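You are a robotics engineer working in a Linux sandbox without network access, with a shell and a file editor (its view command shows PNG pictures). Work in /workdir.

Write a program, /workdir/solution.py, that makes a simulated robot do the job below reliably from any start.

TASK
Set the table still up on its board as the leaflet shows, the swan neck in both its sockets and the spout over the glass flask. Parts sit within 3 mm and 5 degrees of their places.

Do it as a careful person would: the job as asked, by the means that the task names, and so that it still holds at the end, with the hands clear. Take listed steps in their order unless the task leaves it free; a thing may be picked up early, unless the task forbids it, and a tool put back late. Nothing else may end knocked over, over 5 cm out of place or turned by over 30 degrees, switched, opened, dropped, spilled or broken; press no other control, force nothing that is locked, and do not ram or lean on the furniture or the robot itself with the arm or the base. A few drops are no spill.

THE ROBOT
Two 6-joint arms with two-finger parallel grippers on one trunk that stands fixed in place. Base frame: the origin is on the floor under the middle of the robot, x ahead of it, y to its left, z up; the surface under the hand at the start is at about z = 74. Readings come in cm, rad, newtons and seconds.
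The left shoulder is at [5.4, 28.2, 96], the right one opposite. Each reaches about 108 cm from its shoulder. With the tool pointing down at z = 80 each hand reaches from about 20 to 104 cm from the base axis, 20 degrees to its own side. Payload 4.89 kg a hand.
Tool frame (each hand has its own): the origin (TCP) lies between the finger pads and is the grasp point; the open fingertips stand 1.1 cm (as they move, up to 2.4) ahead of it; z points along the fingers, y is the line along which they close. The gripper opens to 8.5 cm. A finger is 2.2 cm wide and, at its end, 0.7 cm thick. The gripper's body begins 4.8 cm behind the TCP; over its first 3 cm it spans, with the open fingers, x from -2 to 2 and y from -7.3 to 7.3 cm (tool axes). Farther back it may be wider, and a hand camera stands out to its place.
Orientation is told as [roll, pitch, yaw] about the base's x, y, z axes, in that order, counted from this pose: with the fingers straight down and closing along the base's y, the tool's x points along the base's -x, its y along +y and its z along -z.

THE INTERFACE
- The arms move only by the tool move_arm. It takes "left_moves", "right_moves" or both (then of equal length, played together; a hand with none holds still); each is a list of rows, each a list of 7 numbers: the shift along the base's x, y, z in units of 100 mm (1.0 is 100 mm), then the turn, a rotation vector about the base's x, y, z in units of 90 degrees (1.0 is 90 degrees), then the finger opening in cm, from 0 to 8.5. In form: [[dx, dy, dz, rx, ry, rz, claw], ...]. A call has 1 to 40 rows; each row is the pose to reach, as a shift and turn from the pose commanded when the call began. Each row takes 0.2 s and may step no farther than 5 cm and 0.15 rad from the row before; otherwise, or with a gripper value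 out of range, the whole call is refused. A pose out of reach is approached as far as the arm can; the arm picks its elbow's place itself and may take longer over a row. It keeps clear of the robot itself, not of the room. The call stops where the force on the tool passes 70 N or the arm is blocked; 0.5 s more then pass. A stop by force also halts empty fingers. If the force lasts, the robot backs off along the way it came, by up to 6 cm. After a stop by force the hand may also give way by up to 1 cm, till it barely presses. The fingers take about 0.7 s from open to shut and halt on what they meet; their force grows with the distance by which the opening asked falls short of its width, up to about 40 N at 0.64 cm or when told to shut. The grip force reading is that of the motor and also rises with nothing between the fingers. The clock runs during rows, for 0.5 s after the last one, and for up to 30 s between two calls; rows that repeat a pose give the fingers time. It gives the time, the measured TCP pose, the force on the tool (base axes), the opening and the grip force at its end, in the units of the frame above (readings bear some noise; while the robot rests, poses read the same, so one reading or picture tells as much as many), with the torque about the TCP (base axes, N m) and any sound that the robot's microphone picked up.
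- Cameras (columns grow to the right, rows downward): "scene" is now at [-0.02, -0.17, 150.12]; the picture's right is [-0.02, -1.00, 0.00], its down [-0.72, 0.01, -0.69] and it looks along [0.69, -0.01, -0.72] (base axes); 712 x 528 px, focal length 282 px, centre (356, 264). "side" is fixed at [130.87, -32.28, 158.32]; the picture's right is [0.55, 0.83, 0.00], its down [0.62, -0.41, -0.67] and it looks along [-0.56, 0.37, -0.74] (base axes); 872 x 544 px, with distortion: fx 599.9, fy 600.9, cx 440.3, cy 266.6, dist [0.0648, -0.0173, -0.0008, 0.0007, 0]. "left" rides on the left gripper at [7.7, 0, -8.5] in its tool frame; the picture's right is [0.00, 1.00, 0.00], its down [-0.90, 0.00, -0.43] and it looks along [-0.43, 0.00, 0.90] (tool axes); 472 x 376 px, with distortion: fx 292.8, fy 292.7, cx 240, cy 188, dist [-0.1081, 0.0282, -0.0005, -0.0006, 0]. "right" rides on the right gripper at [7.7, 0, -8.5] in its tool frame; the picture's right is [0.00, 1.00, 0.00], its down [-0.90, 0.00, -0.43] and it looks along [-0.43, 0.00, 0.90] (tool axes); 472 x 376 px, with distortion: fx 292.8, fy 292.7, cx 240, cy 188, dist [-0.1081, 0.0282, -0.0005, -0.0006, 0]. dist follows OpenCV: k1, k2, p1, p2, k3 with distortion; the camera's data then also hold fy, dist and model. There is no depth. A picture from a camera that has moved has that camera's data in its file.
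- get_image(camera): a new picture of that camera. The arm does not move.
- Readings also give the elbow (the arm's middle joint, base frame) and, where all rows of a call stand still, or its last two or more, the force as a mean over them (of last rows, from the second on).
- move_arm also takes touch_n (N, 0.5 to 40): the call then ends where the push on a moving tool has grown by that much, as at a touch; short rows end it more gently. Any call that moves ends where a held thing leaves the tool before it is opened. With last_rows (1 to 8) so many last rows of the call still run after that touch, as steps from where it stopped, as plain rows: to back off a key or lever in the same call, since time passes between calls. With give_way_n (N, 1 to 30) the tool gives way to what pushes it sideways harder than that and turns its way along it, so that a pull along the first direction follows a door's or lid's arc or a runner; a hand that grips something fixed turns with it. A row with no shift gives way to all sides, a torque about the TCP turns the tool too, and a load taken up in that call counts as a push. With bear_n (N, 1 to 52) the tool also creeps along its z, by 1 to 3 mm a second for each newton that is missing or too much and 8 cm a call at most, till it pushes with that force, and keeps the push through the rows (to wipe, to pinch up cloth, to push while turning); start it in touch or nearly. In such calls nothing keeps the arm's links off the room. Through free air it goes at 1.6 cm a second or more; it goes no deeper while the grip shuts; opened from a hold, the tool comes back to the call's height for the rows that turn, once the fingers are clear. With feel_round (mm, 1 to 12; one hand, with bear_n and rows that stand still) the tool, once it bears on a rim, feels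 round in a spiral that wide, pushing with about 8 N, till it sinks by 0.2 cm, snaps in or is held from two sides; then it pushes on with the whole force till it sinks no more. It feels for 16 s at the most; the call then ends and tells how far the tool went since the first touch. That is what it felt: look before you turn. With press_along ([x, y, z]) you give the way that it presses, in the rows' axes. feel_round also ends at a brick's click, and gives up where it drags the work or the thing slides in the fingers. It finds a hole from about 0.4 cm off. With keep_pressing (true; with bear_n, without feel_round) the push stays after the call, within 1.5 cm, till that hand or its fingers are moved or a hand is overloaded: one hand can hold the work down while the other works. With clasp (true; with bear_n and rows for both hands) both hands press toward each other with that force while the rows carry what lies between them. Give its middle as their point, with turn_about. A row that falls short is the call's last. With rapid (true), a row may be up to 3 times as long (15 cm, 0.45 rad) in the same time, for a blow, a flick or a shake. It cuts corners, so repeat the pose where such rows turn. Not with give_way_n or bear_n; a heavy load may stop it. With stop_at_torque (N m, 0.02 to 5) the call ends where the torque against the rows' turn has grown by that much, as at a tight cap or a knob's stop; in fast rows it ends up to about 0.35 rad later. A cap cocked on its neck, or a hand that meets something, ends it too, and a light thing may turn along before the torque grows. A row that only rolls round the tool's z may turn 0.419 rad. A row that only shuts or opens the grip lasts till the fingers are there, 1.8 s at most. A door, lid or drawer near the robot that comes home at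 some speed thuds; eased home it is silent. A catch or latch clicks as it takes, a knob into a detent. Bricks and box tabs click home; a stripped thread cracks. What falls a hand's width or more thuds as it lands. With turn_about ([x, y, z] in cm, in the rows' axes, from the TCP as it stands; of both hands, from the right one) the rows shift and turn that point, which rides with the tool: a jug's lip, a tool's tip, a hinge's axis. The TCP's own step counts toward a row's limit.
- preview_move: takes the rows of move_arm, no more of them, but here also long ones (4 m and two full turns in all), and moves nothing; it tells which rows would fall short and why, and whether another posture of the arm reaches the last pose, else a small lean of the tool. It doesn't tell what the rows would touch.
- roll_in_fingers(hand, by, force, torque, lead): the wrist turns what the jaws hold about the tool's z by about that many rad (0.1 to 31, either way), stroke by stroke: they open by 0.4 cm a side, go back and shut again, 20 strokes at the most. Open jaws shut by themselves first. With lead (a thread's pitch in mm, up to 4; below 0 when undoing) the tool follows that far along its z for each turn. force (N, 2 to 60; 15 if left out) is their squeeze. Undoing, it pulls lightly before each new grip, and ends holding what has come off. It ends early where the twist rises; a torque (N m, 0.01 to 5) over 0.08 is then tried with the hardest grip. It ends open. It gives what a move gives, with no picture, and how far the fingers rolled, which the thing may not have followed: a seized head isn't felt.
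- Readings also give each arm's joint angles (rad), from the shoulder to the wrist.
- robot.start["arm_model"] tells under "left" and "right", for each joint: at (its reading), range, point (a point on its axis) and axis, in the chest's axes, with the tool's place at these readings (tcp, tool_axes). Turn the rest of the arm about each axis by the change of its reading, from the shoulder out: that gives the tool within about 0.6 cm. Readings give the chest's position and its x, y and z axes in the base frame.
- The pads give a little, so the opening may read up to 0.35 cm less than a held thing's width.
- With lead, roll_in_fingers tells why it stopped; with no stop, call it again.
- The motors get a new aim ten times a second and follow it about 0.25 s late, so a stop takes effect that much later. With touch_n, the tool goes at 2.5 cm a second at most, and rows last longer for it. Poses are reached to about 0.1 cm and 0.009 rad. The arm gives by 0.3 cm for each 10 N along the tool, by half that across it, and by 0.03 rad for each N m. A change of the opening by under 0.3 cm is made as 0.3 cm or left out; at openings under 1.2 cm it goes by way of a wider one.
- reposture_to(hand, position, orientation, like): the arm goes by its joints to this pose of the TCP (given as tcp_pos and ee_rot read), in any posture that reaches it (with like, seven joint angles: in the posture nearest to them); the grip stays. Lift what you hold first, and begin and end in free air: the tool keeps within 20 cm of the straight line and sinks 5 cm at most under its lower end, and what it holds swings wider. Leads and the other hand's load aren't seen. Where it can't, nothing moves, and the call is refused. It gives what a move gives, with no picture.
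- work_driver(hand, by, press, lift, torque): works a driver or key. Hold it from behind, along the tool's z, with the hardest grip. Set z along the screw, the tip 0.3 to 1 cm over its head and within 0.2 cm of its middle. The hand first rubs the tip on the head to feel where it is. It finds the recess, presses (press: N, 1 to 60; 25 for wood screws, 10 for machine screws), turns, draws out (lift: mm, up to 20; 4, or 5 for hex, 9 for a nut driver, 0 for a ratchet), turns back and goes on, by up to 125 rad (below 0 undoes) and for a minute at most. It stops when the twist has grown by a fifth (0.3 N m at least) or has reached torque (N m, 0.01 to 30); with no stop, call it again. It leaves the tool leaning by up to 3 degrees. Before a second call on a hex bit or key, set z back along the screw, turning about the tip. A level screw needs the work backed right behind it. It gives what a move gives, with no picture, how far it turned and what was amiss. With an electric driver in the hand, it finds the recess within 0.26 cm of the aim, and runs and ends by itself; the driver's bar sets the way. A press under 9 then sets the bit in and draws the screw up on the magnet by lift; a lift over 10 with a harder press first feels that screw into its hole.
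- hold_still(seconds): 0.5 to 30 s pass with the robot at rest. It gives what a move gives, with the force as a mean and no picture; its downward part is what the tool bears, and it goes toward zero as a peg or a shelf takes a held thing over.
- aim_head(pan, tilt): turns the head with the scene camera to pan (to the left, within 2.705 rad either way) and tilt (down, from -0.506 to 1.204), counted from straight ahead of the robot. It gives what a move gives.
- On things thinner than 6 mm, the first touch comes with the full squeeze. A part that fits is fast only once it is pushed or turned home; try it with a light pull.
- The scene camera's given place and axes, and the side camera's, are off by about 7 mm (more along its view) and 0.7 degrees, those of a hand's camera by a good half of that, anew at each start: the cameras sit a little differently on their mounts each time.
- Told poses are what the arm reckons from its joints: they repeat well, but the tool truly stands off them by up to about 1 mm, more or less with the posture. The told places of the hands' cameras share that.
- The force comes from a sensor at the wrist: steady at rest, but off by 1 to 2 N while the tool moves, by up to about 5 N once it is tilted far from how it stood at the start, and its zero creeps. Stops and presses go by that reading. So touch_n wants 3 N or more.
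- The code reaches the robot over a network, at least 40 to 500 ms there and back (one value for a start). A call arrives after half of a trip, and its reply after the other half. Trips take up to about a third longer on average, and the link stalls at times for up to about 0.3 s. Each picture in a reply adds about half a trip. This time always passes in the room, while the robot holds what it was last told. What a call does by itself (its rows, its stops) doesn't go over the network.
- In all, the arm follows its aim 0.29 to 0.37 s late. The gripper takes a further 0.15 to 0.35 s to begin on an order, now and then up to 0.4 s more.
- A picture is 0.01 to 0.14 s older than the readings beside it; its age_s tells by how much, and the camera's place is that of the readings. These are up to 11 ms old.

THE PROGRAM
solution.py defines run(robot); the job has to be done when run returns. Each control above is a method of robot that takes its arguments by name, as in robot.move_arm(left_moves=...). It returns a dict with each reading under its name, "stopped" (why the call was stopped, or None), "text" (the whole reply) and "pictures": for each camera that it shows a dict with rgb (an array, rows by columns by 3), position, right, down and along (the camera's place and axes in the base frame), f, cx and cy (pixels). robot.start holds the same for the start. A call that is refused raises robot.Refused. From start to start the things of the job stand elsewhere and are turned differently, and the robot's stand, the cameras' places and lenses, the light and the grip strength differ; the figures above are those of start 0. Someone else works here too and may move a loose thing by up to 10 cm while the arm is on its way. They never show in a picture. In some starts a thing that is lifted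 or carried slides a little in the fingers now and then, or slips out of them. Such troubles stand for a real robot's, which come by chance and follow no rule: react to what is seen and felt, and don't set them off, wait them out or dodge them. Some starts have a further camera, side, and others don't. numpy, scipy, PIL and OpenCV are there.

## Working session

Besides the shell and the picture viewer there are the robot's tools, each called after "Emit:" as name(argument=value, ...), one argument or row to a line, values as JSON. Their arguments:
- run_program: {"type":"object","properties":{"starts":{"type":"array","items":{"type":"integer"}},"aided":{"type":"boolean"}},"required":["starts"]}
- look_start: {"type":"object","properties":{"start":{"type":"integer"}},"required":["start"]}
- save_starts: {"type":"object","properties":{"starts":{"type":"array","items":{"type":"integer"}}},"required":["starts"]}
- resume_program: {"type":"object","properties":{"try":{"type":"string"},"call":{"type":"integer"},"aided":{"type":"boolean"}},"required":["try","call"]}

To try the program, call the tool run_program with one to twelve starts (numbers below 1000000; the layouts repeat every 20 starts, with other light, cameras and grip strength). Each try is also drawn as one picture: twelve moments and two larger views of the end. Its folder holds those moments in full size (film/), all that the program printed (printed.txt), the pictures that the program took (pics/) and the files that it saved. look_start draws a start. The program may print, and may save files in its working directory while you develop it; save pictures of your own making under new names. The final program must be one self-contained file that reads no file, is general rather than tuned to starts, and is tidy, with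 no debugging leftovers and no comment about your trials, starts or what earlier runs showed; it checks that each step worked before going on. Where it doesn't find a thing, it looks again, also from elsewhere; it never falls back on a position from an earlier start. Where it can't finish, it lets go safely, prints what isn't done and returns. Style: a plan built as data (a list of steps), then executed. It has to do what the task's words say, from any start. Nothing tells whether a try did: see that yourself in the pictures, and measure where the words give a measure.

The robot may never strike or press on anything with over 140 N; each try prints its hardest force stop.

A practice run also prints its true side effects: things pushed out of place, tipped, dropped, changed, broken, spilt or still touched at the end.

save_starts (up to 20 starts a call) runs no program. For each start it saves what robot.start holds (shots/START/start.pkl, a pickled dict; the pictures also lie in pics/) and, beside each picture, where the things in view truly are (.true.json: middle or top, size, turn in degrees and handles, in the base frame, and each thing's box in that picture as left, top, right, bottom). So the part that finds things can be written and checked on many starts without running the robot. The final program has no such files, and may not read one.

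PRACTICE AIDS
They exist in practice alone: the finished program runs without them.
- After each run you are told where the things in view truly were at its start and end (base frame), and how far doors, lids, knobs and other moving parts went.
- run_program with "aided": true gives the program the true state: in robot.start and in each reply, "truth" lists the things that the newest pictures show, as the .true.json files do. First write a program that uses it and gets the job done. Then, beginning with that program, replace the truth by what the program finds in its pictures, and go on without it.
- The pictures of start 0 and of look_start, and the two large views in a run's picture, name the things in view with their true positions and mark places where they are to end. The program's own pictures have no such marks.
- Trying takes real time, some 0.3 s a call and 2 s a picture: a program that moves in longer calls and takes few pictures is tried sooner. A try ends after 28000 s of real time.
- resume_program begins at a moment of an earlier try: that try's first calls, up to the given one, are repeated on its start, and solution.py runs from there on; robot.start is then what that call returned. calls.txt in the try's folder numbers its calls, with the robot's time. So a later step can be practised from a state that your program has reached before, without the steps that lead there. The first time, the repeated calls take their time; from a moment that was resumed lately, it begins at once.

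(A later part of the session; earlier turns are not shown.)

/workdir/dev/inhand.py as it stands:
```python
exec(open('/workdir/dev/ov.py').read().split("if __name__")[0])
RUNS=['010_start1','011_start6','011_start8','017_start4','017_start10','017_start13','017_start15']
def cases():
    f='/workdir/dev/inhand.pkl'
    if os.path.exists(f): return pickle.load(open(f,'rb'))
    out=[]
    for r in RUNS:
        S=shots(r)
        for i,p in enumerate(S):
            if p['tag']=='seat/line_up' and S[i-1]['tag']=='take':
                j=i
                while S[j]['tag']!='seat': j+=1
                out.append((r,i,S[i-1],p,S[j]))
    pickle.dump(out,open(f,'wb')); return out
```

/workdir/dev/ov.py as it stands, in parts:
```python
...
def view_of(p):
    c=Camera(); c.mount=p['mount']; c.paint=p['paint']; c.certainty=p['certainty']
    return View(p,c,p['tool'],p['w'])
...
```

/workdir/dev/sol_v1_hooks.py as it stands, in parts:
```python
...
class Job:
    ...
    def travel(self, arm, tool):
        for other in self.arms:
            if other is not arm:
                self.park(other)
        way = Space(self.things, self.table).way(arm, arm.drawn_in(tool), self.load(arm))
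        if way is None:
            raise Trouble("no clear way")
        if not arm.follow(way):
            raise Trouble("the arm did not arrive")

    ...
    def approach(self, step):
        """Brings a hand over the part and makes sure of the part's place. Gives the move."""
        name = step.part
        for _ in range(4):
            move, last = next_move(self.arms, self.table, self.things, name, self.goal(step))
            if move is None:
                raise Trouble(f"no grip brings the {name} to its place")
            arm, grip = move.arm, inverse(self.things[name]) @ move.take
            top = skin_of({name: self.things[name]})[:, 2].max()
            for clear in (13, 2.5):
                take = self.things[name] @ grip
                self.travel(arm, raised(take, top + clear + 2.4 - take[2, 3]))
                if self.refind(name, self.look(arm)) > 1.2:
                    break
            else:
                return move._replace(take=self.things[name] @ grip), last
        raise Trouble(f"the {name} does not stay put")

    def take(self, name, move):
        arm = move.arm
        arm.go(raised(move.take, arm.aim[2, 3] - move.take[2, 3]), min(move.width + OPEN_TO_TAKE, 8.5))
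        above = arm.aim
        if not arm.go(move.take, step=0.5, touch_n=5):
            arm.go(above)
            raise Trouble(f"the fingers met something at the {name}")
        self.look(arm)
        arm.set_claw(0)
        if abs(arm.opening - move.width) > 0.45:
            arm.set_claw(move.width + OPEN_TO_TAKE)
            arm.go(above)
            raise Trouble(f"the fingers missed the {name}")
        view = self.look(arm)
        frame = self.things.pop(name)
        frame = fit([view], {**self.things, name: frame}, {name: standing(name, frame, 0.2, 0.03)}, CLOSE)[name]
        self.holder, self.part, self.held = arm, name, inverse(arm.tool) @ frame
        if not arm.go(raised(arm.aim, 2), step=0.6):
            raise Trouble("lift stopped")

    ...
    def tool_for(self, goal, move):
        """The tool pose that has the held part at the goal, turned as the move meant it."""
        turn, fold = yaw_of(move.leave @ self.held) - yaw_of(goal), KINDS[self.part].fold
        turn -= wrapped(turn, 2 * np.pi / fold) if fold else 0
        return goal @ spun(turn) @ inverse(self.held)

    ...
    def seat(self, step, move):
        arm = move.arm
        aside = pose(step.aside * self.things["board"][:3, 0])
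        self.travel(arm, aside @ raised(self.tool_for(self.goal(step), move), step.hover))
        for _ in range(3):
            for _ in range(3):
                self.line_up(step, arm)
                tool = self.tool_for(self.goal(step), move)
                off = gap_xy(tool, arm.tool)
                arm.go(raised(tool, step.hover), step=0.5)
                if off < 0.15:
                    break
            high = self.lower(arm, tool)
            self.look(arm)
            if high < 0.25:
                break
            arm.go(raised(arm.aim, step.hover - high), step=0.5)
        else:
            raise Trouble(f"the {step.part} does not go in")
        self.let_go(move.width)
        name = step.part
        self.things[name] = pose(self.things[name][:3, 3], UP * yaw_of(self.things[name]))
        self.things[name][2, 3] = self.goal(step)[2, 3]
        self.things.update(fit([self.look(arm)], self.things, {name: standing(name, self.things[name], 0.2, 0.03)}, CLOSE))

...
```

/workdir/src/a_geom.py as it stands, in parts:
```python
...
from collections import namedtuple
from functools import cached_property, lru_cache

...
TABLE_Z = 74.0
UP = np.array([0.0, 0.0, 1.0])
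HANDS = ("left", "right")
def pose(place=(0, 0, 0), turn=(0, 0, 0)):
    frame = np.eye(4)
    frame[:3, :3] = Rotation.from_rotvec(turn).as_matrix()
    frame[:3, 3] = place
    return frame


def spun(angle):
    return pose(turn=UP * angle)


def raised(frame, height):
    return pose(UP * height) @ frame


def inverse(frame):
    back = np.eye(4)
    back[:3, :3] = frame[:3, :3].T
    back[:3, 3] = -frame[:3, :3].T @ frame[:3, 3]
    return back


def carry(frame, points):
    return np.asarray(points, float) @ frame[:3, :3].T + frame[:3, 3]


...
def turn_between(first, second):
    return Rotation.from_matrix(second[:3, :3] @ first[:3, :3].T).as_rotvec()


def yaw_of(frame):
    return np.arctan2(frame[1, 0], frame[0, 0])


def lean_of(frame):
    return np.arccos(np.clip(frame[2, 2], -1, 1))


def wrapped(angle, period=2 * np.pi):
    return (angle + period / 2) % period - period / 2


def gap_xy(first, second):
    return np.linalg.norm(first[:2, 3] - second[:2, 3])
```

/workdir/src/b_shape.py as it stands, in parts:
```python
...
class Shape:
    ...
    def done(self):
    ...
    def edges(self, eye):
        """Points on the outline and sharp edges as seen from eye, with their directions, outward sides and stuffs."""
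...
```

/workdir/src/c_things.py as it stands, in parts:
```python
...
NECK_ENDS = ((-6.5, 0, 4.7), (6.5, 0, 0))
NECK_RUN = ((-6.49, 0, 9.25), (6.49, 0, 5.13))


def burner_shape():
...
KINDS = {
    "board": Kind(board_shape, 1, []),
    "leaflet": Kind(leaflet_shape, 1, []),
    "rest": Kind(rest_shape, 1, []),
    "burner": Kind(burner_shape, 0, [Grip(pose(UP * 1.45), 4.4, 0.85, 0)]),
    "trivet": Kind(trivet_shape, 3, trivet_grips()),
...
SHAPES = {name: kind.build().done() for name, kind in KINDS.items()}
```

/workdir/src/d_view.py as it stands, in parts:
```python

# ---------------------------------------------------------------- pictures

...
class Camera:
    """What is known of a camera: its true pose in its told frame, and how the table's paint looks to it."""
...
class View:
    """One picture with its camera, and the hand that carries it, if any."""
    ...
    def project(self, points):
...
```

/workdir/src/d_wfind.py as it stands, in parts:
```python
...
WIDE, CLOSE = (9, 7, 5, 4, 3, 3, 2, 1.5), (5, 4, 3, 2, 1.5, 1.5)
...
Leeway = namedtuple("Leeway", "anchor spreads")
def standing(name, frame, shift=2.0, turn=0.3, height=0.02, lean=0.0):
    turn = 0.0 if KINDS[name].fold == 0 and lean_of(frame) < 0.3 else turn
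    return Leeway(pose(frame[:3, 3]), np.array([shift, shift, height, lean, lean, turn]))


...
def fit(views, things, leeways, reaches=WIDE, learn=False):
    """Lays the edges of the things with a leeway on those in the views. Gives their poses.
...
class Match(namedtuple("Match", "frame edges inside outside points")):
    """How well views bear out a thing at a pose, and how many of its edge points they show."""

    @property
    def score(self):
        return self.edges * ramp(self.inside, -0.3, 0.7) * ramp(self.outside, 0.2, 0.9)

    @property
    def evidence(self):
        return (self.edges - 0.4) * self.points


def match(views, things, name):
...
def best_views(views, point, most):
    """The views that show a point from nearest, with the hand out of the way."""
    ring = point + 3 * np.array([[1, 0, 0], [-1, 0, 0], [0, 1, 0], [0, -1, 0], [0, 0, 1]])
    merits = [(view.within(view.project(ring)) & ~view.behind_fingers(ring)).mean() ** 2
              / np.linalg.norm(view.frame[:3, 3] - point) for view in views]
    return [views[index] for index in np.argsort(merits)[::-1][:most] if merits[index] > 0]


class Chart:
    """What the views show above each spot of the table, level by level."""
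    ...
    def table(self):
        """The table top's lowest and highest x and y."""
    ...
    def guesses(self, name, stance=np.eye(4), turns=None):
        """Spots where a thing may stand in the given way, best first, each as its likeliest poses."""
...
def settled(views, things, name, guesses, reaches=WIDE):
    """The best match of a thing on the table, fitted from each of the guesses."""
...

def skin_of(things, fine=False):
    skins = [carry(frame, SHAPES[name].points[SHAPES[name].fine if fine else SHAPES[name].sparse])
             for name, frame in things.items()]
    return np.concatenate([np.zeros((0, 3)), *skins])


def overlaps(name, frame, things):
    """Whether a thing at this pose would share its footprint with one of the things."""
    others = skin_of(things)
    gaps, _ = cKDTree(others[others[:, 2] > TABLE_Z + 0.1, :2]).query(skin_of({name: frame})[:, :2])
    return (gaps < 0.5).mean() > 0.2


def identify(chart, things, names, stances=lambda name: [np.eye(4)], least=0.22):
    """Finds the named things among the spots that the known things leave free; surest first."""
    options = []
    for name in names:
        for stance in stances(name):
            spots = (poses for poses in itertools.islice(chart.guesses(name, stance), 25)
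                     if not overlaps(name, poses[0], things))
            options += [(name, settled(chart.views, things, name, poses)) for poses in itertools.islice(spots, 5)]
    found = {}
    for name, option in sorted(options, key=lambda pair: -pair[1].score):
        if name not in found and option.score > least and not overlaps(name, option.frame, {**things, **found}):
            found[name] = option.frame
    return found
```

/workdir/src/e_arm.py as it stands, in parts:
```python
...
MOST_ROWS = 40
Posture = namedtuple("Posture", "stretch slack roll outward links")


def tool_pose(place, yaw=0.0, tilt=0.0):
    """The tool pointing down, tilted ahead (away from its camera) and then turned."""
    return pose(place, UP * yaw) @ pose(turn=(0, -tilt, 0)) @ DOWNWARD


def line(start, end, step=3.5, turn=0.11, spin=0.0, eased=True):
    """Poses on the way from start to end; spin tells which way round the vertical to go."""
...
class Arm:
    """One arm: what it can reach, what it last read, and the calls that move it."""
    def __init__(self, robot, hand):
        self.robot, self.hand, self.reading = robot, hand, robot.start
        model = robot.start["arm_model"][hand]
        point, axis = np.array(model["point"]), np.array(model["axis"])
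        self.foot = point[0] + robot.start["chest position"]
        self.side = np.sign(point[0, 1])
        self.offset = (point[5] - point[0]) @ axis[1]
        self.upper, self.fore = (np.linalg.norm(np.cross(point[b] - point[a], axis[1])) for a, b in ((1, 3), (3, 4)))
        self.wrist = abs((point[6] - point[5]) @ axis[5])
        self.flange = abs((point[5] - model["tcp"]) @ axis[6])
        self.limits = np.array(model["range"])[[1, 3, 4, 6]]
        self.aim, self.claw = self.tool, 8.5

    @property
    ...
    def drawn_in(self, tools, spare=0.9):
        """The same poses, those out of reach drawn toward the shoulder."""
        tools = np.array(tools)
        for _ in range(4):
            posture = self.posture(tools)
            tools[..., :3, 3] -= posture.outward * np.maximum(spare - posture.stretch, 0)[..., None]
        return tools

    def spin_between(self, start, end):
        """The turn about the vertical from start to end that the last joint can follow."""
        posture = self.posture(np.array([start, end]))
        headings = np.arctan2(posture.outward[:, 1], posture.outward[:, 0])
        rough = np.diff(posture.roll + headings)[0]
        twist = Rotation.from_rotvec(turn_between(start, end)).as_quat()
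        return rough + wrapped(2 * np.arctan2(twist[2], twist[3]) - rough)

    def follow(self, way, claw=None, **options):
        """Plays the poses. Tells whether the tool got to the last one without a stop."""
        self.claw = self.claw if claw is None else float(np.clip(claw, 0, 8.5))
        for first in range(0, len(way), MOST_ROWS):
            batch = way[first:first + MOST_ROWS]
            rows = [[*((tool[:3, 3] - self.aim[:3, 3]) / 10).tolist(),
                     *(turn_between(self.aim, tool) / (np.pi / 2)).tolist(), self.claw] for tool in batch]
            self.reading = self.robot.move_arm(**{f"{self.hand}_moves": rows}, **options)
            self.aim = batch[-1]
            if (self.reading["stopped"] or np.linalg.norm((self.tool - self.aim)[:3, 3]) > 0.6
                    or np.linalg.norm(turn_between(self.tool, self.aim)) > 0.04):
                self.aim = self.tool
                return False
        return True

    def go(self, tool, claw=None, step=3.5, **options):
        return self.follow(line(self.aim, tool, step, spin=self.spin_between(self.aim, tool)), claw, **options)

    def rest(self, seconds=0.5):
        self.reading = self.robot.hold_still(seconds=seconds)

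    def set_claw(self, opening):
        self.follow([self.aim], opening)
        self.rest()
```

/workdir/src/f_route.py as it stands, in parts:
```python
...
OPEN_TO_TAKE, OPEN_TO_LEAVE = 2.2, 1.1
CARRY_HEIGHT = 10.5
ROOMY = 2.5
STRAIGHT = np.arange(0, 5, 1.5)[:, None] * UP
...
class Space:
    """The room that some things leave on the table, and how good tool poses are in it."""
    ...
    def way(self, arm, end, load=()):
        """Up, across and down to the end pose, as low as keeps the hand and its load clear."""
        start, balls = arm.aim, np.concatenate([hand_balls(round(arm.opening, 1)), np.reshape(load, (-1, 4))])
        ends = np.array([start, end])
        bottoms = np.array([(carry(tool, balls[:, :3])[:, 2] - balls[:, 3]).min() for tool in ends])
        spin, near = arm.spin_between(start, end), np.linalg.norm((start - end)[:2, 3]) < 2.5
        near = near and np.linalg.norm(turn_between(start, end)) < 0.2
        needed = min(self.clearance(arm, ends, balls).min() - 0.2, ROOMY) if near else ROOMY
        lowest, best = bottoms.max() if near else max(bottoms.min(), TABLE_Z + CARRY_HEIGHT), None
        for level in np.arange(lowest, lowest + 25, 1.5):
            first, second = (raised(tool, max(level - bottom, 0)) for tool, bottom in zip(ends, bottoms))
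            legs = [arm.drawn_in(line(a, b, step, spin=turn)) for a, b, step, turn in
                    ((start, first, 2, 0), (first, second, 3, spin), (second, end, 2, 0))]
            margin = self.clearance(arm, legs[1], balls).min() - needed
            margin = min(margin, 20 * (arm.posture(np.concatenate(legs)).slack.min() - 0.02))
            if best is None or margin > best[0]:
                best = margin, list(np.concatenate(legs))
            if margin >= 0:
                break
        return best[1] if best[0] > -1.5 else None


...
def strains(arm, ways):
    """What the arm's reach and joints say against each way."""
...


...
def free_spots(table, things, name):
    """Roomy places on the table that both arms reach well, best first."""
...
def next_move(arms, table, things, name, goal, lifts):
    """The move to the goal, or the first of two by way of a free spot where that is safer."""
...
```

```bash
cd /workdir && python - <<'E'
p='src/e_arm.py'; s=open(p).read()
s=s.replace('''Posture = namedtuple("Posture", "stretch slack roll outward links")

''','''Posture = namedtuple("Posture", "stretch slack roll outward links")


class Trouble(Exception):
    """Something did not go as planned."""

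''')
s=s.replace('''self.aim, self.claw = self.tool, 8.5
''','''self.aim, self.claw, self.gripped = self.tool, 8.5, None
''')
s=s.replace('''    @property
    def force(self):
        return np.array(self.reading[f"{self.hand}_wrist_force"])

''','''    @property
    def lost_hold(self):
        return self.gripped is not None and (self.opening < self.gripped - 0.6
                                             or "left the tool" in (self.reading["stopped"] or ""))

''')
a=s.index('            self.aim = batch[-1]'); b=s.index('    def go(')
s=s[:a]+'''            shift, turn = (self.tool - batch[-1])[:3, 3], turn_between(batch[-1], self.tool)
            arrived = not self.reading["stopped"] and np.linalg.norm(shift) < 0.6 and np.linalg.norm(turn) < 0.04
            share = 0.3 if arrived and "bear_n" not in options else 1.0
            self.aim = pose(batch[-1][:3, 3] + share * shift, share * turn) @ (batch[-1] * [1, 1, 1, 0] + np.diag([0, 0, 0, 1]))
            if self.lost_hold:
                raise Trouble("it slipped out of the fingers")
            if not arrived:
                return False
        return True

'''+s[b:]
s=s.replace('''            self.aim = pose(batch[-1][:3, 3] + share * shift, share * turn) @ (batch[-1] * [1, 1, 1, 0] + np.diag([0, 0, 0, 1]))
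''','''            self.aim = pose(turn=share * turn) @ batch[-1]
            self.aim[:3, 3] = batch[-1][:3, 3] + share * shift
''')
s=s.replace('''    def rest(self, seconds=0.5):
        self.reading = self.robot.hold_still(seconds=seconds)
''','''    def rise_to(self, height, step=2.0):
        if height > self.aim[2, 3] + 0.3:
            self.follow(self.drawn_in(line(self.aim, raised(self.aim, height - self.aim[2, 3]), step)))

    def rest(self):
        self.reading = self.robot.hold_still(seconds=0.5)
''')
open(p,'w').write(s)

p='src/f_route.py'; s=open(p).read()
s=s.replace('CARRY_HEIGHT = 10.5','EMPTY_HEIGHT, CARRY_HEIGHT = 10.5, 3.0')
s=s.replace('''        lowest, best = bottoms.max() if near else max(bottoms.min(), TABLE_Z + CARRY_HEIGHT), None
''','''        usual = TABLE_Z + (CARRY_HEIGHT if len(load) else EMPTY_HEIGHT)
        lowest, best = bottoms.max() if near else max(bottoms.min(), usual), None
''')
open(p,'w').write(s)

p='src/d_wfind.py'; s=open(p).read()
a=s.index('def skin_of')
s=s[:a]+'''def skin_of(things, fine=False):
    skins = [carry(frame, SHAPES[name].points[SHAPES[name].fine if fine else SHAPES[name].sparse])
             for name, frame in things.items()]
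    return np.concatenate([np.zeros((0, 3)), *skins])


def top_of(name, frame):
    return skin_of({name: frame})[:, 2].max()


def apart(name, first, second):
    """How far any point of a thing lies apart in two poses."""
    return np.linalg.norm(skin_of({name: first}) - skin_of({name: second}), axis=1).max()


def without(things, *names):
    return {name: frame for name, frame in things.items() if name not in names}


def overlaps(name, frame, things):
    """Whether a thing at this pose would share its footprint with one of the things."""
    others = skin_of(things)
    gaps, _ = cKDTree(others[others[:, 2] > TABLE_Z + 0.1, :2]).query(skin_of({name: frame})[:, :2])
    return (gaps < 0.5).mean() > 0.2


def identify(chart, things, names, stances=lambda name: [np.eye(4)], least=0.22):
    """Finds the named things among the spots that the known things leave free; surest first."""
    options = []
    for name in names:
        for stance in stances(name):
            spots = (poses for poses in itertools.islice(chart.guesses(name, stance), 25)
                     if not overlaps(name, poses[0], things))
            options += [(name, settled(chart.views, things, name, poses)) for poses in itertools.islice(spots, 5)]
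    found = {}
    for name, option in sorted(options, key=lambda pair: -pair[1].score):
        if name not in found and option.score > least and not overlaps(name, option.frame, {**things, **found}):
            found[name] = option.frame
    return found


def identify_neck(chart, things):
    """Finds the pipe rest, and the neck if it stands on it."""
    found = identify(chart, things, ["rest"])
    if found:
        turned = [found["rest"] @ spun(turn) for turn in (0, np.pi)]
        neck = settled(chart.views, things, "neck", [raised(rest, NECK_ON_REST) for rest in turned])
        if neck.score > 0.3:
            rest = min(turned, key=lambda frame: np.linalg.norm(turn_between(frame, neck.frame)))
            found = {"rest": rest, "neck": neck.frame}
    return found


def recognise(views, parts):
    """Finds the things on the table, and corrects the cameras' mounts by them."""
    found = identify(Chart(views), {}, ["board", "boiler", "trivet"], least=0.1)
    if not found:
        return found
    found = fit(views, found, {name: standing(name, frame) for name, frame in found.items()}, learn=True)
    chart = Chart(views)
    for guess, *_ in itertools.islice(chart.guesses("leaflet", turns=np.radians(np.arange(-135, -45, 3))), 1):
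        found.update(fit(views, {"leaflet": guess}, {"leaflet": standing("leaflet", guess)}, (14, 12, 9, 7, 5, 3)))
    found.update(identify_neck(chart, found))
    found.update(identify(chart, found, [name for name in parts if name not in (*found, "neck")]))
    leeways = {name: standing(name, frame, 0.5, 0.05) for name, frame in without(found, "leaflet").items()}
    near = [view for view in views if view.tool is not None]
    for camera in {view.camera for view in near}:
        camera.certainty = Camera().certainty
        fit([view for view in near if view.camera is camera], found, leeways, CLOSE, learn=True)
    return {**found, **fit(near, found, leeways, CLOSE[2:])}
'''
open(p,'w').write(s)
p='src/c_things.py'; s=open(p).read()
s=s.replace('''NECK_RUN = ((-6.49, 0, 9.25), (6.49, 0, 5.13))
''','''NECK_RUN = ((-6.49, 0, 9.25), (6.49, 0, 5.13))
NECK_ON_REST = 1.4
''')
open(p,'w').write(s)
E
cat > src/g_job.py <<'E'


# ---------------------------------------------------------------- the plan

# seat: where the part ends, in the board's frame. on: what it is lined up with.
# hover: the height from which it is let down. aside: how far along the board it stays off until then.
# caught: the height over its seat below which the part is surely inside what takes it.
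Step = namedtuple("Step", "part seat on hover aside caught")

PLAN = [
    Step("burner", (-8, 0, 1.8), ("board",), 2.0, 0, 0.25),
    Step("trivet", (-8, 0, 1.8), ("board",), 2.0, 0, 0.3),
    Step("boiler", (-8, 0, 5.7), ("trivet",), 2.5, 0, 0.35),
    Step("sieve", (-8, 0, 11.1), ("boiler",), 3.2, 0, 0.6),
    Step("column", (-8, 0, 11.7), ("boiler",), 2.5, 0, 0.5),
    Step("dome", (-8, 0, 15.7), ("column",), 2.5, 0, 0.5),
    Step("flask", (11, 0, 1.8), ("board",), 0.7, 0.7, 0.25),
    Step("cooler", (5, 0, 7.8), ("board",), 2.5, 0, 0.25),
    Step("neck", (-1.5, 0, 15.6), ("dome", "cooler"), 2.7, 0, 0.5),
]
PARTS = [step.part for step in PLAN]

# Where each hand looks from: beyond the table's near edge, to its own side, and its yaw in degrees.
SURVEYS = [[(12, 42, 0), (12, 14, 0), (36, 12, 0), (24, 8, 90), (32, 26, 160), (36, 42, 0), (24, 48, -90)],
           [(6, 30, -40), (6, 4, 30), (24, 4, -40), (18, 24, 60), (20, 36, 130), (44, 24, 40), (40, 40, -50)]]
SURVEY_Z = 108.0

# Shifts along and across the fingers and turns about the vertical, tried three at a time where a part won't go in.
NUDGES = [[(0, 0, 0), (0.3, 0, 0), (-0.3, 0, 0)], [(0, 0, 0), (0, 0.25, 0), (0, -0.25, 0)],
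          [(0, 0, 0), (0, 0, 0.035), (0, 0, -0.035)]]
# Ways in which a part may have slid in the fingers: along the tool's x and z, and about its y.
SLIDES = [(0, 0, 0), (0, 0.8, 0), (0.6, 0.4, 0), (-0.6, 0.4, 0), (0, 0.4, 0.12), (0, 0.4, -0.12)]
ATTEMPTS = 7


class Load:
    """A part in an arm's fingers; `held` is its pose in the tool's frame."""

    def __init__(self, arm, name, frame, view):
        self.arm, self.name, self.held = arm, name, inverse(arm.tool) @ frame
        self.slid = False
        self.remember(view)

    @property
    def frame(self):
        return self.arm.tool @ self.held

    @property
    def balls(self):
        points = skin_of({self.name: self.held})[::3]
        return np.c_[points, np.full(len(points), 0.2)]

    def measure(self, views, slides):
        """The best match of the part in the views, with its pose in the tool's frame."""
        tool, swing, matches = self.arm.tool, 0.08 if self.name == "trivet" else 0.02, []
        leeway = Leeway(tool, np.array([0.5, 0.06, 0.5, swing, 0.12, swing]))
        for x, z, pitch in slides:
            things = {self.name: tool @ pose((x, 0, z), (0, pitch, 0)) @ self.held}
            things = fit(views, things, {self.name: leeway}, CLOSE if len(slides) == 1 else (12, *WIDE, 1.5))
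            matches.append(match(views, things, self.name))
        best = max(matches, key=lambda found: found.edges)
        return best._replace(frame=inverse(tool) @ best.frame)

    def remember(self, view):
        """Keeps how the part shows in the hand's own camera while its pose is known."""
        self.seen = self.measure([view], SLIDES[:1])

    def follow_slide(self, view):
        """Tells whether the part has moved in the fingers, and corrects its pose if so."""
        least = 0.6 if self.name == "neck" else 0.35
        seen = self.measure([view], SLIDES[:1])
        if seen.edges < 0.85 * self.seen.edges or apart(self.name, seen.frame, self.seen.frame) > least:
            other = self.measure([view], SLIDES)
            seen = other if other.edges > 1.1 * seen.edges else seen
        if apart(self.name, seen.frame, self.seen.frame) < least:
            return False
        self.held, self.seen, self.slid = seen.frame @ inverse(self.seen.frame) @ self.held, seen, True
        return True


class Job:
    def __init__(self, robot):
        self.robot = robot
        self.arms = [Arm(robot, hand) for hand in HANDS]
        self.cameras = {name: Camera() for name in (*HANDS, "scene")}
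        self.surveys = itertools.cycle(SURVEYS)
        self.things, self.sights, self.missing, self.done = {}, {}, {}, []
        self.table = self.load = None

    # ------------------------------------------------------------ moving

    def other(self, arm):
        return self.arms[arm is self.arms[0]]

    def travel(self, arm, tool):
        self.park(self.other(arm))
        way = Space(self.things, self.table).way(arm, arm.drawn_in(tool), self.load.balls if self.load else ())
        if way is None:
            raise Trouble("there is no clear way")
        if not arm.follow(way):
            raise Trouble("the arm did not arrive")

    def park(self, arm):
        tool = tool_pose((38, 62 * arm.side, 112))
        if gap_xy(arm.aim, tool) > 3:
            arm.rise_to(SURVEY_Z)
            arm.swing(tool, 8.5)

    # ------------------------------------------------------------ looking

    def look(self, arm):
        picture = self.robot.get_image(camera=arm.hand)["pictures"][arm.hand]
        return View(picture, self.cameras[arm.hand], arm.tool, arm.opening)

    def sweep(self):
        """Pictures of the whole table from the head and both hands."""
        for arm in self.arms:
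            self.park(arm)
        views = [View(self.robot.get_image(camera="scene")["pictures"]["scene"], self.cameras["scene"])]
        near, stations = Chart(views).table()[0, 0], next(self.surveys)
        for arm in self.arms:
            for ahead, aside, yaw in stations:
                arm.swing(tool_pose((near + ahead, aside * arm.side, SURVEY_Z), np.radians(yaw) * arm.side))
                views.append(self.look(arm))
            self.park(arm)
        return views

    def look_round(self, spot):
        """Pictures of a spot from three sides."""
        arm = min(self.arms, key=lambda one: np.linalg.norm(one.foot[:2] - spot[:2]) - 20 * (one.aim[2, 3] < SURVEY_Z))
        self.park(self.other(arm))
        heading, views = np.arctan2(*(spot - arm.foot)[1::-1]), []
        height = max(TABLE_Z + 24, spot[2] + 14, *[top_of(name, self.things[name]) + 6 for name in self.done])
        for yaw in heading + np.radians([0, 80, -80]):
            tool = tool_pose((*(spot[:2] - 6 * np.array([np.cos(yaw), np.sin(yaw)])), height), yaw)
            with suppress(Trouble):
                self.travel(arm, tool)
            arm.set_claw(8.5)
            views.append(self.look(arm))
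        return views

    def survey(self):
        views = []
        for _ in SURVEYS:
            views += self.sweep()
            self.things = recognise(views, PARTS)
            if all(name in self.things for name in ("board", *PARTS)):
                break
        self.table = Chart(views).table()
        for name, frame in self.things.items():
            self.sights[name] = best_views([view for view in views if view.tool is not None], frame[:3, 3], 3)
        self.missing = {name: None for name in ("board", *PARTS) if name not in self.things}

    def refind(self, name, view):
        """Measures a thing anew where it was. Gives how far off it was."""
        before, others = self.things[name], without(self.things, name)
        found = settled([view], others, name, [before])
        off = apart(name, found.frame, before)
        if found.edges < 0.35 or off > 1.5:
            self.missing[name] = self.things.pop(name)[:3, 3]
            raise Trouble(f"the {name} is not where it was")
        self.sights[name] = (self.sights[name][-5:] if off < 0.5 else []) + [view]
        start = before if off < 0.5 else found.frame
        self.things.update(fit(self.sights[name], {**others, name: start}, {name: standing(name, start)}, CLOSE))
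        return off

    def search(self, name):
        """Looks for a thing round the spot where it was last, then all over the table."""
        spot = self.missing[name]
        for nearby in (True, False)[spot is None:]:
            views = self.look_round(spot) if nearby else self.sweep()[1:]
            chart = Chart(views, spot[:2] - 30, spot[:2] + 30) if nearby else Chart(views)
            if name in PARTS and self.sits(PLAN[PARTS.index(name)], views):
                break
            found = identify_neck(chart, without(self.things, "rest")) if name == "neck" else {}
            if name not in found:
                found.update(identify(chart, {**self.things, **found}, [name]))
            if name in found:
                self.things.update(found)
                self.sights[name] = best_views(views, found[name][:3, 3], 3)
                break
        else:
            raise Trouble(f"the {name} is nowhere to be seen")
        del self.missing[name]

    def sits(self, step, views):
        """Looks for a part at its seat. Tells whether it is there, and counts it as done if it sits well."""
        name, seat = step.part, self.goal(step)
        things = {**self.things, name: seat}
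        leeways = {name: standing(name, seat, 0.5, 0.05, 0.3, 0.08), "board": standing("board", things["board"], 0.3, 0.02)}
        things.update(fit(best_views(views, seat[:3, 3], 3), things, leeways))
        if match(views, things, name).edges < 0.38:
            return False
        self.things, self.sights[name] = things, views
        off = inverse(things["board"] @ pose(step.seat)) @ things[name]
        turn = wrapped(yaw_of(off), 2 * np.pi / KINDS[name].fold) if KINDS[name].fold else 0
        if np.linalg.norm(off[:3, 3]) < 0.3 and np.hypot(turn, lean_of(off)) < np.radians(4.5):
            self.done.append(name)
        return True

    def show(self):
        """Lets the other hand's camera measure the held part from its side."""
        arm, helper = self.load.arm, self.other(self.load.arm)
        yaw = np.radians(55) * arm.side
        spot = raised(free_spots(self.table, self.things, self.load.name)[0], 12)
        self.travel(arm, self.easiest([spot @ spun(yaw + turn) for turn in (np.pi / 2, -np.pi / 2)]))
        place = carry(self.load.frame, SHAPES[self.load.name].middle) + carry(spun(yaw), (-18, 0, 17))
        helper.swing(tool_pose(place, yaw, np.radians(43)))
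        views = [self.look(arm), self.look(helper)]
        self.park(helper)
        self.load.held = self.load.measure(views[1:], SLIDES).frame
        self.load.held = self.load.measure(views, SLIDES[:1]).frame
        self.load.remember(views[0])

    # ------------------------------------------------------------ handling

    def goal(self, step):
        """A part's seat: between where the board has it and where the parts that take it stand."""
        goal = self.things["board"] @ pose(step.seat)
        if step.on != ("board",):
            middles = np.array([self.things[name][:2, 3] for name in step.on])
            goal[:2, 3] += 0.6 * (middles.mean(0) - goal[:2, 3])
            if len(middles) == 2:
                goal = goal @ spun(0.6 * wrapped(np.arctan2(*(middles[1] - middles[0])[::-1]) - yaw_of(goal)))
        return goal

    def lifts(self, step):
        """The ways into and out of a part's seat, as shifts from it."""
        heights = np.r_[np.linspace(0, step.hover, 3), step.hover + np.array([0.8, 1.6, 2.4, 3.5])]
        straight = heights[:, None] * UP
        return np.r_[straight, straight[2:] + step.aside * self.things["board"][:3, 0]] if step.aside else straight

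    def approach(self, step):
        """Brings a hand over the part and makes sure of the part's place. Gives the move, and if it is the last."""
        name = step.part
        move, last = next_move(self.arms, self.table, self.things, name, self.goal(step), self.lifts(step))
        if move is None:
            self.missing[name] = self.things.pop(name)[:3, 3]
            raise Trouble(f"no grip brings the {name} to its place")
        hold = inverse(self.things[name]) @ move.take
        for clear in (15.4, 4.9):
            take = self.things[name] @ hold
            self.travel(move.arm, raised(take, top_of(name, self.things[name]) + clear - take[2, 3]))
            self.refind(name, self.look(move.arm))
        return move._replace(take=self.things[name] @ hold), last

    def take(self, name, move):
        arm = move.arm
        arm.go(raised(move.take, arm.aim[2, 3] - move.take[2, 3]), move.width + OPEN_TO_TAKE)
        above = arm.aim
        try:
            if not arm.go(move.take, step=0.5, touch_n=5):
                raise Trouble(f"the fingers met something at the {name}")
            if match([self.look(arm)], self.things, name).edges < 0.18:
                raise Trouble(f"the {name} is not between the fingers")
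            arm.set_claw(0)
            if abs(arm.opening - move.width) > 0.45:
                raise Trouble(f"the fingers missed the {name}")
        except Trouble:
            arm.set_claw(move.width + OPEN_TO_TAKE)
            arm.go(above, step=1)
            self.missing[name] = self.things.pop(name)[:3, 3]
            raise
        view, frame = self.look(arm), self.things.pop(name)
        pivot = pose(arm.tool[:3, 3], UP * (np.arctan2(arm.tool[1, 1], arm.tool[0, 1]) - np.pi / 2))
        squeeze = Leeway(pivot, np.array([0.01, 0.2, 0, 0, 0, 0.08 if name in ("trivet", "neck") else 0]))
        reaches = (15, 12, *WIDE) if name == "trivet" else CLOSE
        frame = fit([view], {**self.things, name: frame}, {name: squeeze}, reaches)[name]
        self.load, arm.gripped = Load(arm, name, frame, view), arm.opening
        if not arm.go(raised(arm.aim, 2), step=0.6):
            raise Trouble(f"the {name} does not come up")

    def easiest(self, frames):
        """Of the tool poses that have the held part at one of these poses, the safest."""
        arm, tools = self.load.arm, np.array(frames) @ inverse(self.load.held)
        ways = np.stack([pose(lift) @ tools for lift in STRAIGHT], 1)
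        risks = Space(self.things, self.table).risks(arm, ways, [round(arm.opening + OPEN_TO_LEAVE, 1)])
        return tools[(np.minimum(strains(arm, ways), 100) + np.minimum(risks, 50)).argmin()]

    def tool_for(self, goal, move):
        """The tool pose that has the held part at the goal, turned as the move meant it."""
        turn, fold = yaw_of(move.leave @ self.load.held) - yaw_of(goal), KINDS[self.load.name].fold
        turn -= wrapped(turn, 2 * np.pi / fold) if fold else 0
        return goal @ spun(turn) @ inverse(self.load.held)

    def line_up(self, step):
        """Measures the held part and what it goes on in one picture. Tells whether the part has slid."""
        view = self.look(self.load.arm)
        slid = self.load.follow_slide(view)
        things = {**self.things, step.part: self.load.frame}
        leeways = {name: standing(name, things[name], 0.4, 0.02) for name in ("board", *step.on)}
        for name, frame in fit([view], things, leeways, CLOSE).items():
            found = match([view], {**things, name: frame}, name)
            if found.points > 60 and found.edges < 0.2:
                self.misplace(name)
                raise Trouble(f"the {name} is not where it was")
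            self.things[name] = between(things[name], frame, 0.6 if apart(name, frame, things[name]) < 0.4 else 1)
        return slid

    def misplace(self, name):
        self.missing[name] = self.things[name][:3, 3]

    def lower(self, tool):
        """Lets the part down till it rests, and presses it home if that is above the tool pose."""
        arm = self.load.arm
        arm.follow(line(arm.aim, raised(tool, -0.8), 0.12, eased=False), touch_n=4)
        arm.rest()
        for _ in range(5):
            before = arm.tool[2, 3]
            if before < tool[2, 3] + 0.12:
                break
            arm.follow([arm.aim] * 10, bear_n=5, give_way_n=1.5, press_along=[0, 0, -1])
            if arm.tool[2, 3] > before - 0.04:
                break

    def let_go(self, height):
        """Opens the fingers on a part that rests at this height, and lifts the hand off it."""
        load, self.load, self.load.arm.gripped = self.load, None, None
        frame = self.things[load.name] = pose((*load.frame[:2, 3], height), UP * yaw_of(load.frame))
        self.sights[load.name] = []
        load.arm.set_claw(load.arm.opening + OPEN_TO_LEAVE)
        load.arm.rise_to(top_of(load.name, frame) + 5, 1.2)

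    def hover(self, step, move, nudge):
        """Brings the part over its seat. Gives the tool pose that seats it."""
        arm, aside = move.arm, pose(step.aside * self.things["board"][:3, 0])
        for _ in range(5):
            if gap_xy(self.load.frame, self.goal(step)) > 3:
                self.travel(arm, aside @ raised(self.tool_for(self.goal(step), move), step.hover))
            if self.line_up(step) and step.part == "neck":
                self.show()
                continue
            across = spun(np.arctan2(arm.tool[1, 1], arm.tool[0, 1]) - np.pi / 2)
            tool = self.tool_for(pose(carry(across, (*nudge[:2], 0))) @ self.goal(step) @ spun(nudge[2]), move)
            off = gap_xy(tool, arm.tool)
            arm.go(raised(tool, step.hover), step=0.5)
            if off < 0.15:
                return tool
        raise Trouble(f"the {step.part} does not stay over its seat")

    def seat(self, step, move, nudges):
        arm, load = move.arm, self.load
        for nudge in nudges:
            self.lower(self.hover(step, move, nudge))
            load.follow_slide(self.look(arm))
            high = (load.frame - self.goal(step))[2, 3]
            if -0.45 < high < step.caught:
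                self.let_go(self.goal(step)[2, 3])
                return self.inspect(step, arm, load.slid or abs(high) > 0.18)
            arm.go(raised(arm.aim, step.hover - min(high, 1)), step=0.5)
        raise Trouble(f"the {step.part} does not go in")

    def inspect(self, step, arm, doubtful):
        """Counts a part as done if one picture leaves no doubt; else it is to be looked at from all sides."""
        name, view = step.part, self.look(arm)
        self.things.update(fit([view], self.things, {name: standing(name, self.things[name], 0.2, 0.03)}, CLOSE))
        off = gap_xy(self.things[name], self.things["board"] @ pose(step.seat))
        if doubtful or off > 0.22 or match([view], self.things, name).edges < 0.35:
            self.missing[name] = self.things.pop(name)[:3, 3]
        else:
            self.done.append(name)

    def put_down(self, frames=None):
        """Sets the held part on the table, or the neck on its rest."""
        load = self.load
        if frames is None and load.name == "neck":
            frames = [raised(self.things["rest"], NECK_ON_REST)]
        elif frames is None:
            frames = [spot @ spun(turn) for spot in free_spots(self.table, self.things, load.name)
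                      for turn in np.radians(range(0, 360, 30))]
        tool = self.easiest(frames)
        self.travel(load.arm, raised(tool, 2.5))
        self.lower(tool)
        self.let_go(frames[0][2, 3])

    def tidy_up(self):
        """Empties the hand, and finds what has gone missing."""
        load = self.load
        if load and load.arm.lost_hold:
            self.missing[load.name] = load.frame[:3, 3] * [1, 1, 0] + UP * TABLE_Z
            self.load = load.arm.gripped = None
        elif load:
            self.put_down()
        for name in list(self.missing):
            self.search(name)

    def do(self, step):
        for attempt in range(ATTEMPTS):
            try:
                self.tidy_up()
                if step.part not in self.done:
                    move, last = self.approach(step)
                    self.take(step.part, move)
                    if last:
                        self.seat(step, move, NUDGES[attempt % len(NUDGES)])
                    else:
                        self.put_down([move.goal])
                    self.tidy_up()
            except Trouble as trouble:
                print(f"{step.part}: {trouble}")
            if step.part in self.done:
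                return
        raise Trouble(f"the {step.part} could not be set in its place")


def run(robot):
    job = Job(robot)
    job.survey()
    for step in PLAN:
        job.do(step)
    for arm in job.arms:
        job.park(arm)
E
python - <<'E'
p='/workdir/src/a_geom.py'; s=open(p).read()
s=s.replace("from functools","from contextlib import suppress\nfrom functools")
s=s.replace('''def yaw_of(''','''def between(first, second, share):
    frame = pose(turn=share * turn_between(first, second)) @ first
    frame[:3, 3] = first[:3, 3] + share * (second - first)[:3, 3]
    return frame


def yaw_of(''')
open(p,'w').write(s)
p='/workdir/src/e_arm.py'; s=open(p).read()
a=s.index('            shift, turn = (self.tool'); b=s.index('            if self.lost_hold')
s=s[:a]+'''            arrived = (not self.reading["stopped"] and np.linalg.norm((self.tool - batch[-1])[:3, 3]) < 0.6
                       and np.linalg.norm(turn_between(batch[-1], self.tool)) < 0.04)
            self.aim = between(batch[-1], self.tool, 0.3 if arrived and "bear_n" not in options else 1)
'''+s[b:]
s=s.replace('''    def rise_to(''','''    def swing(self, tool, claw=None):
        """Goes through free air to a pose, or as near to it as the arm reaches."""
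        self.follow(self.drawn_in(line(self.aim, tool, 4.5, 0.13, self.spin_between(self.aim, tool)), 2), claw)

    def rise_to(''')
open(p,'w').write(s)
E
```

```text
(no output)
```

```bash
cd /workdir && cat > /tmp/t5.py <<'E'
exec(open('/workdir/dev/inhand.py').read())
C=cases()
class A: pass
def px(v,name,a,b):
    e=v.edges(name,{name:v.tool@a},1.5); P,N=e[:2]
    d=np.abs(((v.project(carry(v.tool@b@inverse(v.tool@a),P))-v.project(P))*N).sum(1)); return np.percentile(d,98)
for name in PARTS:
    out=[];syn=[]
    for r,i,g,p,q in C:
        if p['part']!=name: continue
        a=A(); a.tool=g['tool']; L=Load(a,name,g['tool']@p['held'],view_of(g)); o=''
        for s in (p,q):
            a.tool=s['tool']; v=view_of(s); m=L.measure([v],SLIDES[:1])
            o+=' %.1f/%.2f'%(px(v,name,L.seen.frame,m.frame),m.edges/L.seen.edges)
        out.append(o)
    print(name[:4],'|'.join(out),' syn',[round(px(v,name,L.seen.frame,pose(t,(0,w,0))@L.seen.frame),1) for t,w in (((0,0,.4),0),((.3,0,0),0),((-.25,0,.4),0),((0,0,0),.05))])
E
python /tmp/t5.py 2>&1 | sed 's/np.float64//g'
```

```text
burn  1.7/1.08 1.1/1.03| 1.1/1.04 1.5/0.97| 1.1/1.01 1.6/0.99| 0.8/1.08 1.4/0.99| 0.6/1.08 0.9/1.04| 0.9/1.03 0.5/1.04| 0.7/1.03 1.1/0.97  syn [(7.0), (6.8), (2.5), (2.8)]
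triv  2.7/1.02 3.1/1.00| 0.5/0.98 0.7/0.96| 1.5/1.00 1.1/0.97| 2.7/1.05 1.9/1.03| 0.7/0.95 0.8/0.94| 1.2/0.96 1.1/0.96| 2.5/1.01 2.3/1.02  syn [(7.7), (8.7), (7.9), (3.7)]
boil  1.5/0.93 1.6/0.95| 2.2/0.78 1.6/0.96| 1.5/0.99 1.8/0.99| 1.6/1.03 1.4/0.97| 1.7/0.97 1.5/0.99| 1.5/0.99 1.6/0.97| 1.3/1.02 1.6/1.04  syn [(5.9), (7.5), (4.4), (4.5)]
siev  1.8/1.01 0.9/0.98| 1.3/0.90 1.4/0.83| 1.1/1.00 1.3/0.78| 0.9/0.98 2.2/0.88| 1.3/1.03 1.5/0.93| 1.0/1.06 1.0/0.76| 1.6/0.99 3.3/0.81  syn [(5.6), (6.5), (2.3), (2.8)]
colu  2.2/0.71 1.8/0.80| 1.6/0.87 2.6/0.90| 2.0/0.90 2.2/0.85| 5.7/1.04 2.9/0.86| 2.1/0.93 2.3/0.90| 0.8/0.81 2.0/0.86| 1.9/0.80 1.1/0.83  syn [(7.4), (7.7), (3.9), (4.2)]
dome  2.3/0.88 1.7/0.89| 2.0/1.00 3.2/0.98| 1.7/0.91 0.5/0.85| 0.7/0.86 1.7/0.87| 1.0/0.92 1.5/0.89| 1.0/0.86 0.8/0.84| 0.6/0.91 0.7/0.84  syn [(6.1), (6.6), (3.0), (4.7)]
flas  2.2/0.92 1.8/0.89| 1.4/0.94 2.5/0.84| 0.5/0.97 1.3/0.72| 0.3/0.95 0.5/0.96| 1.6/0.99 1.2/0.90| 1.8/0.83 1.5/0.80| 2.3/1.15 2.7/1.20  syn [(5.6), (6.5), (3.1), (4.9)]
cool  2.3/1.15 3.4/1.07| 1.2/0.94 1.1/1.00| 1.0/0.91 1.6/0.91| 0.7/1.00 0.7/0.95| 1.0/0.89 1.4/0.91| 1.5/0.98 1.6/0.94| 2.1/0.94 1.4/1.02  syn [(11.1), (8.4), (6.4), (5.0)]
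neck  3.4/1.06 3.3/0.94| 1.8/0.81 1.4/0.77| 1.4/0.99 1.7/1.08| 3.1/0.81 2.3/0.75| 1.6/0.89 1.0/0.87| 1.3/0.90 0.6/0.88| 1.1/0.79 2.6/0.79  syn [(3.6), (7.2), (6.1), (7.2)]
```

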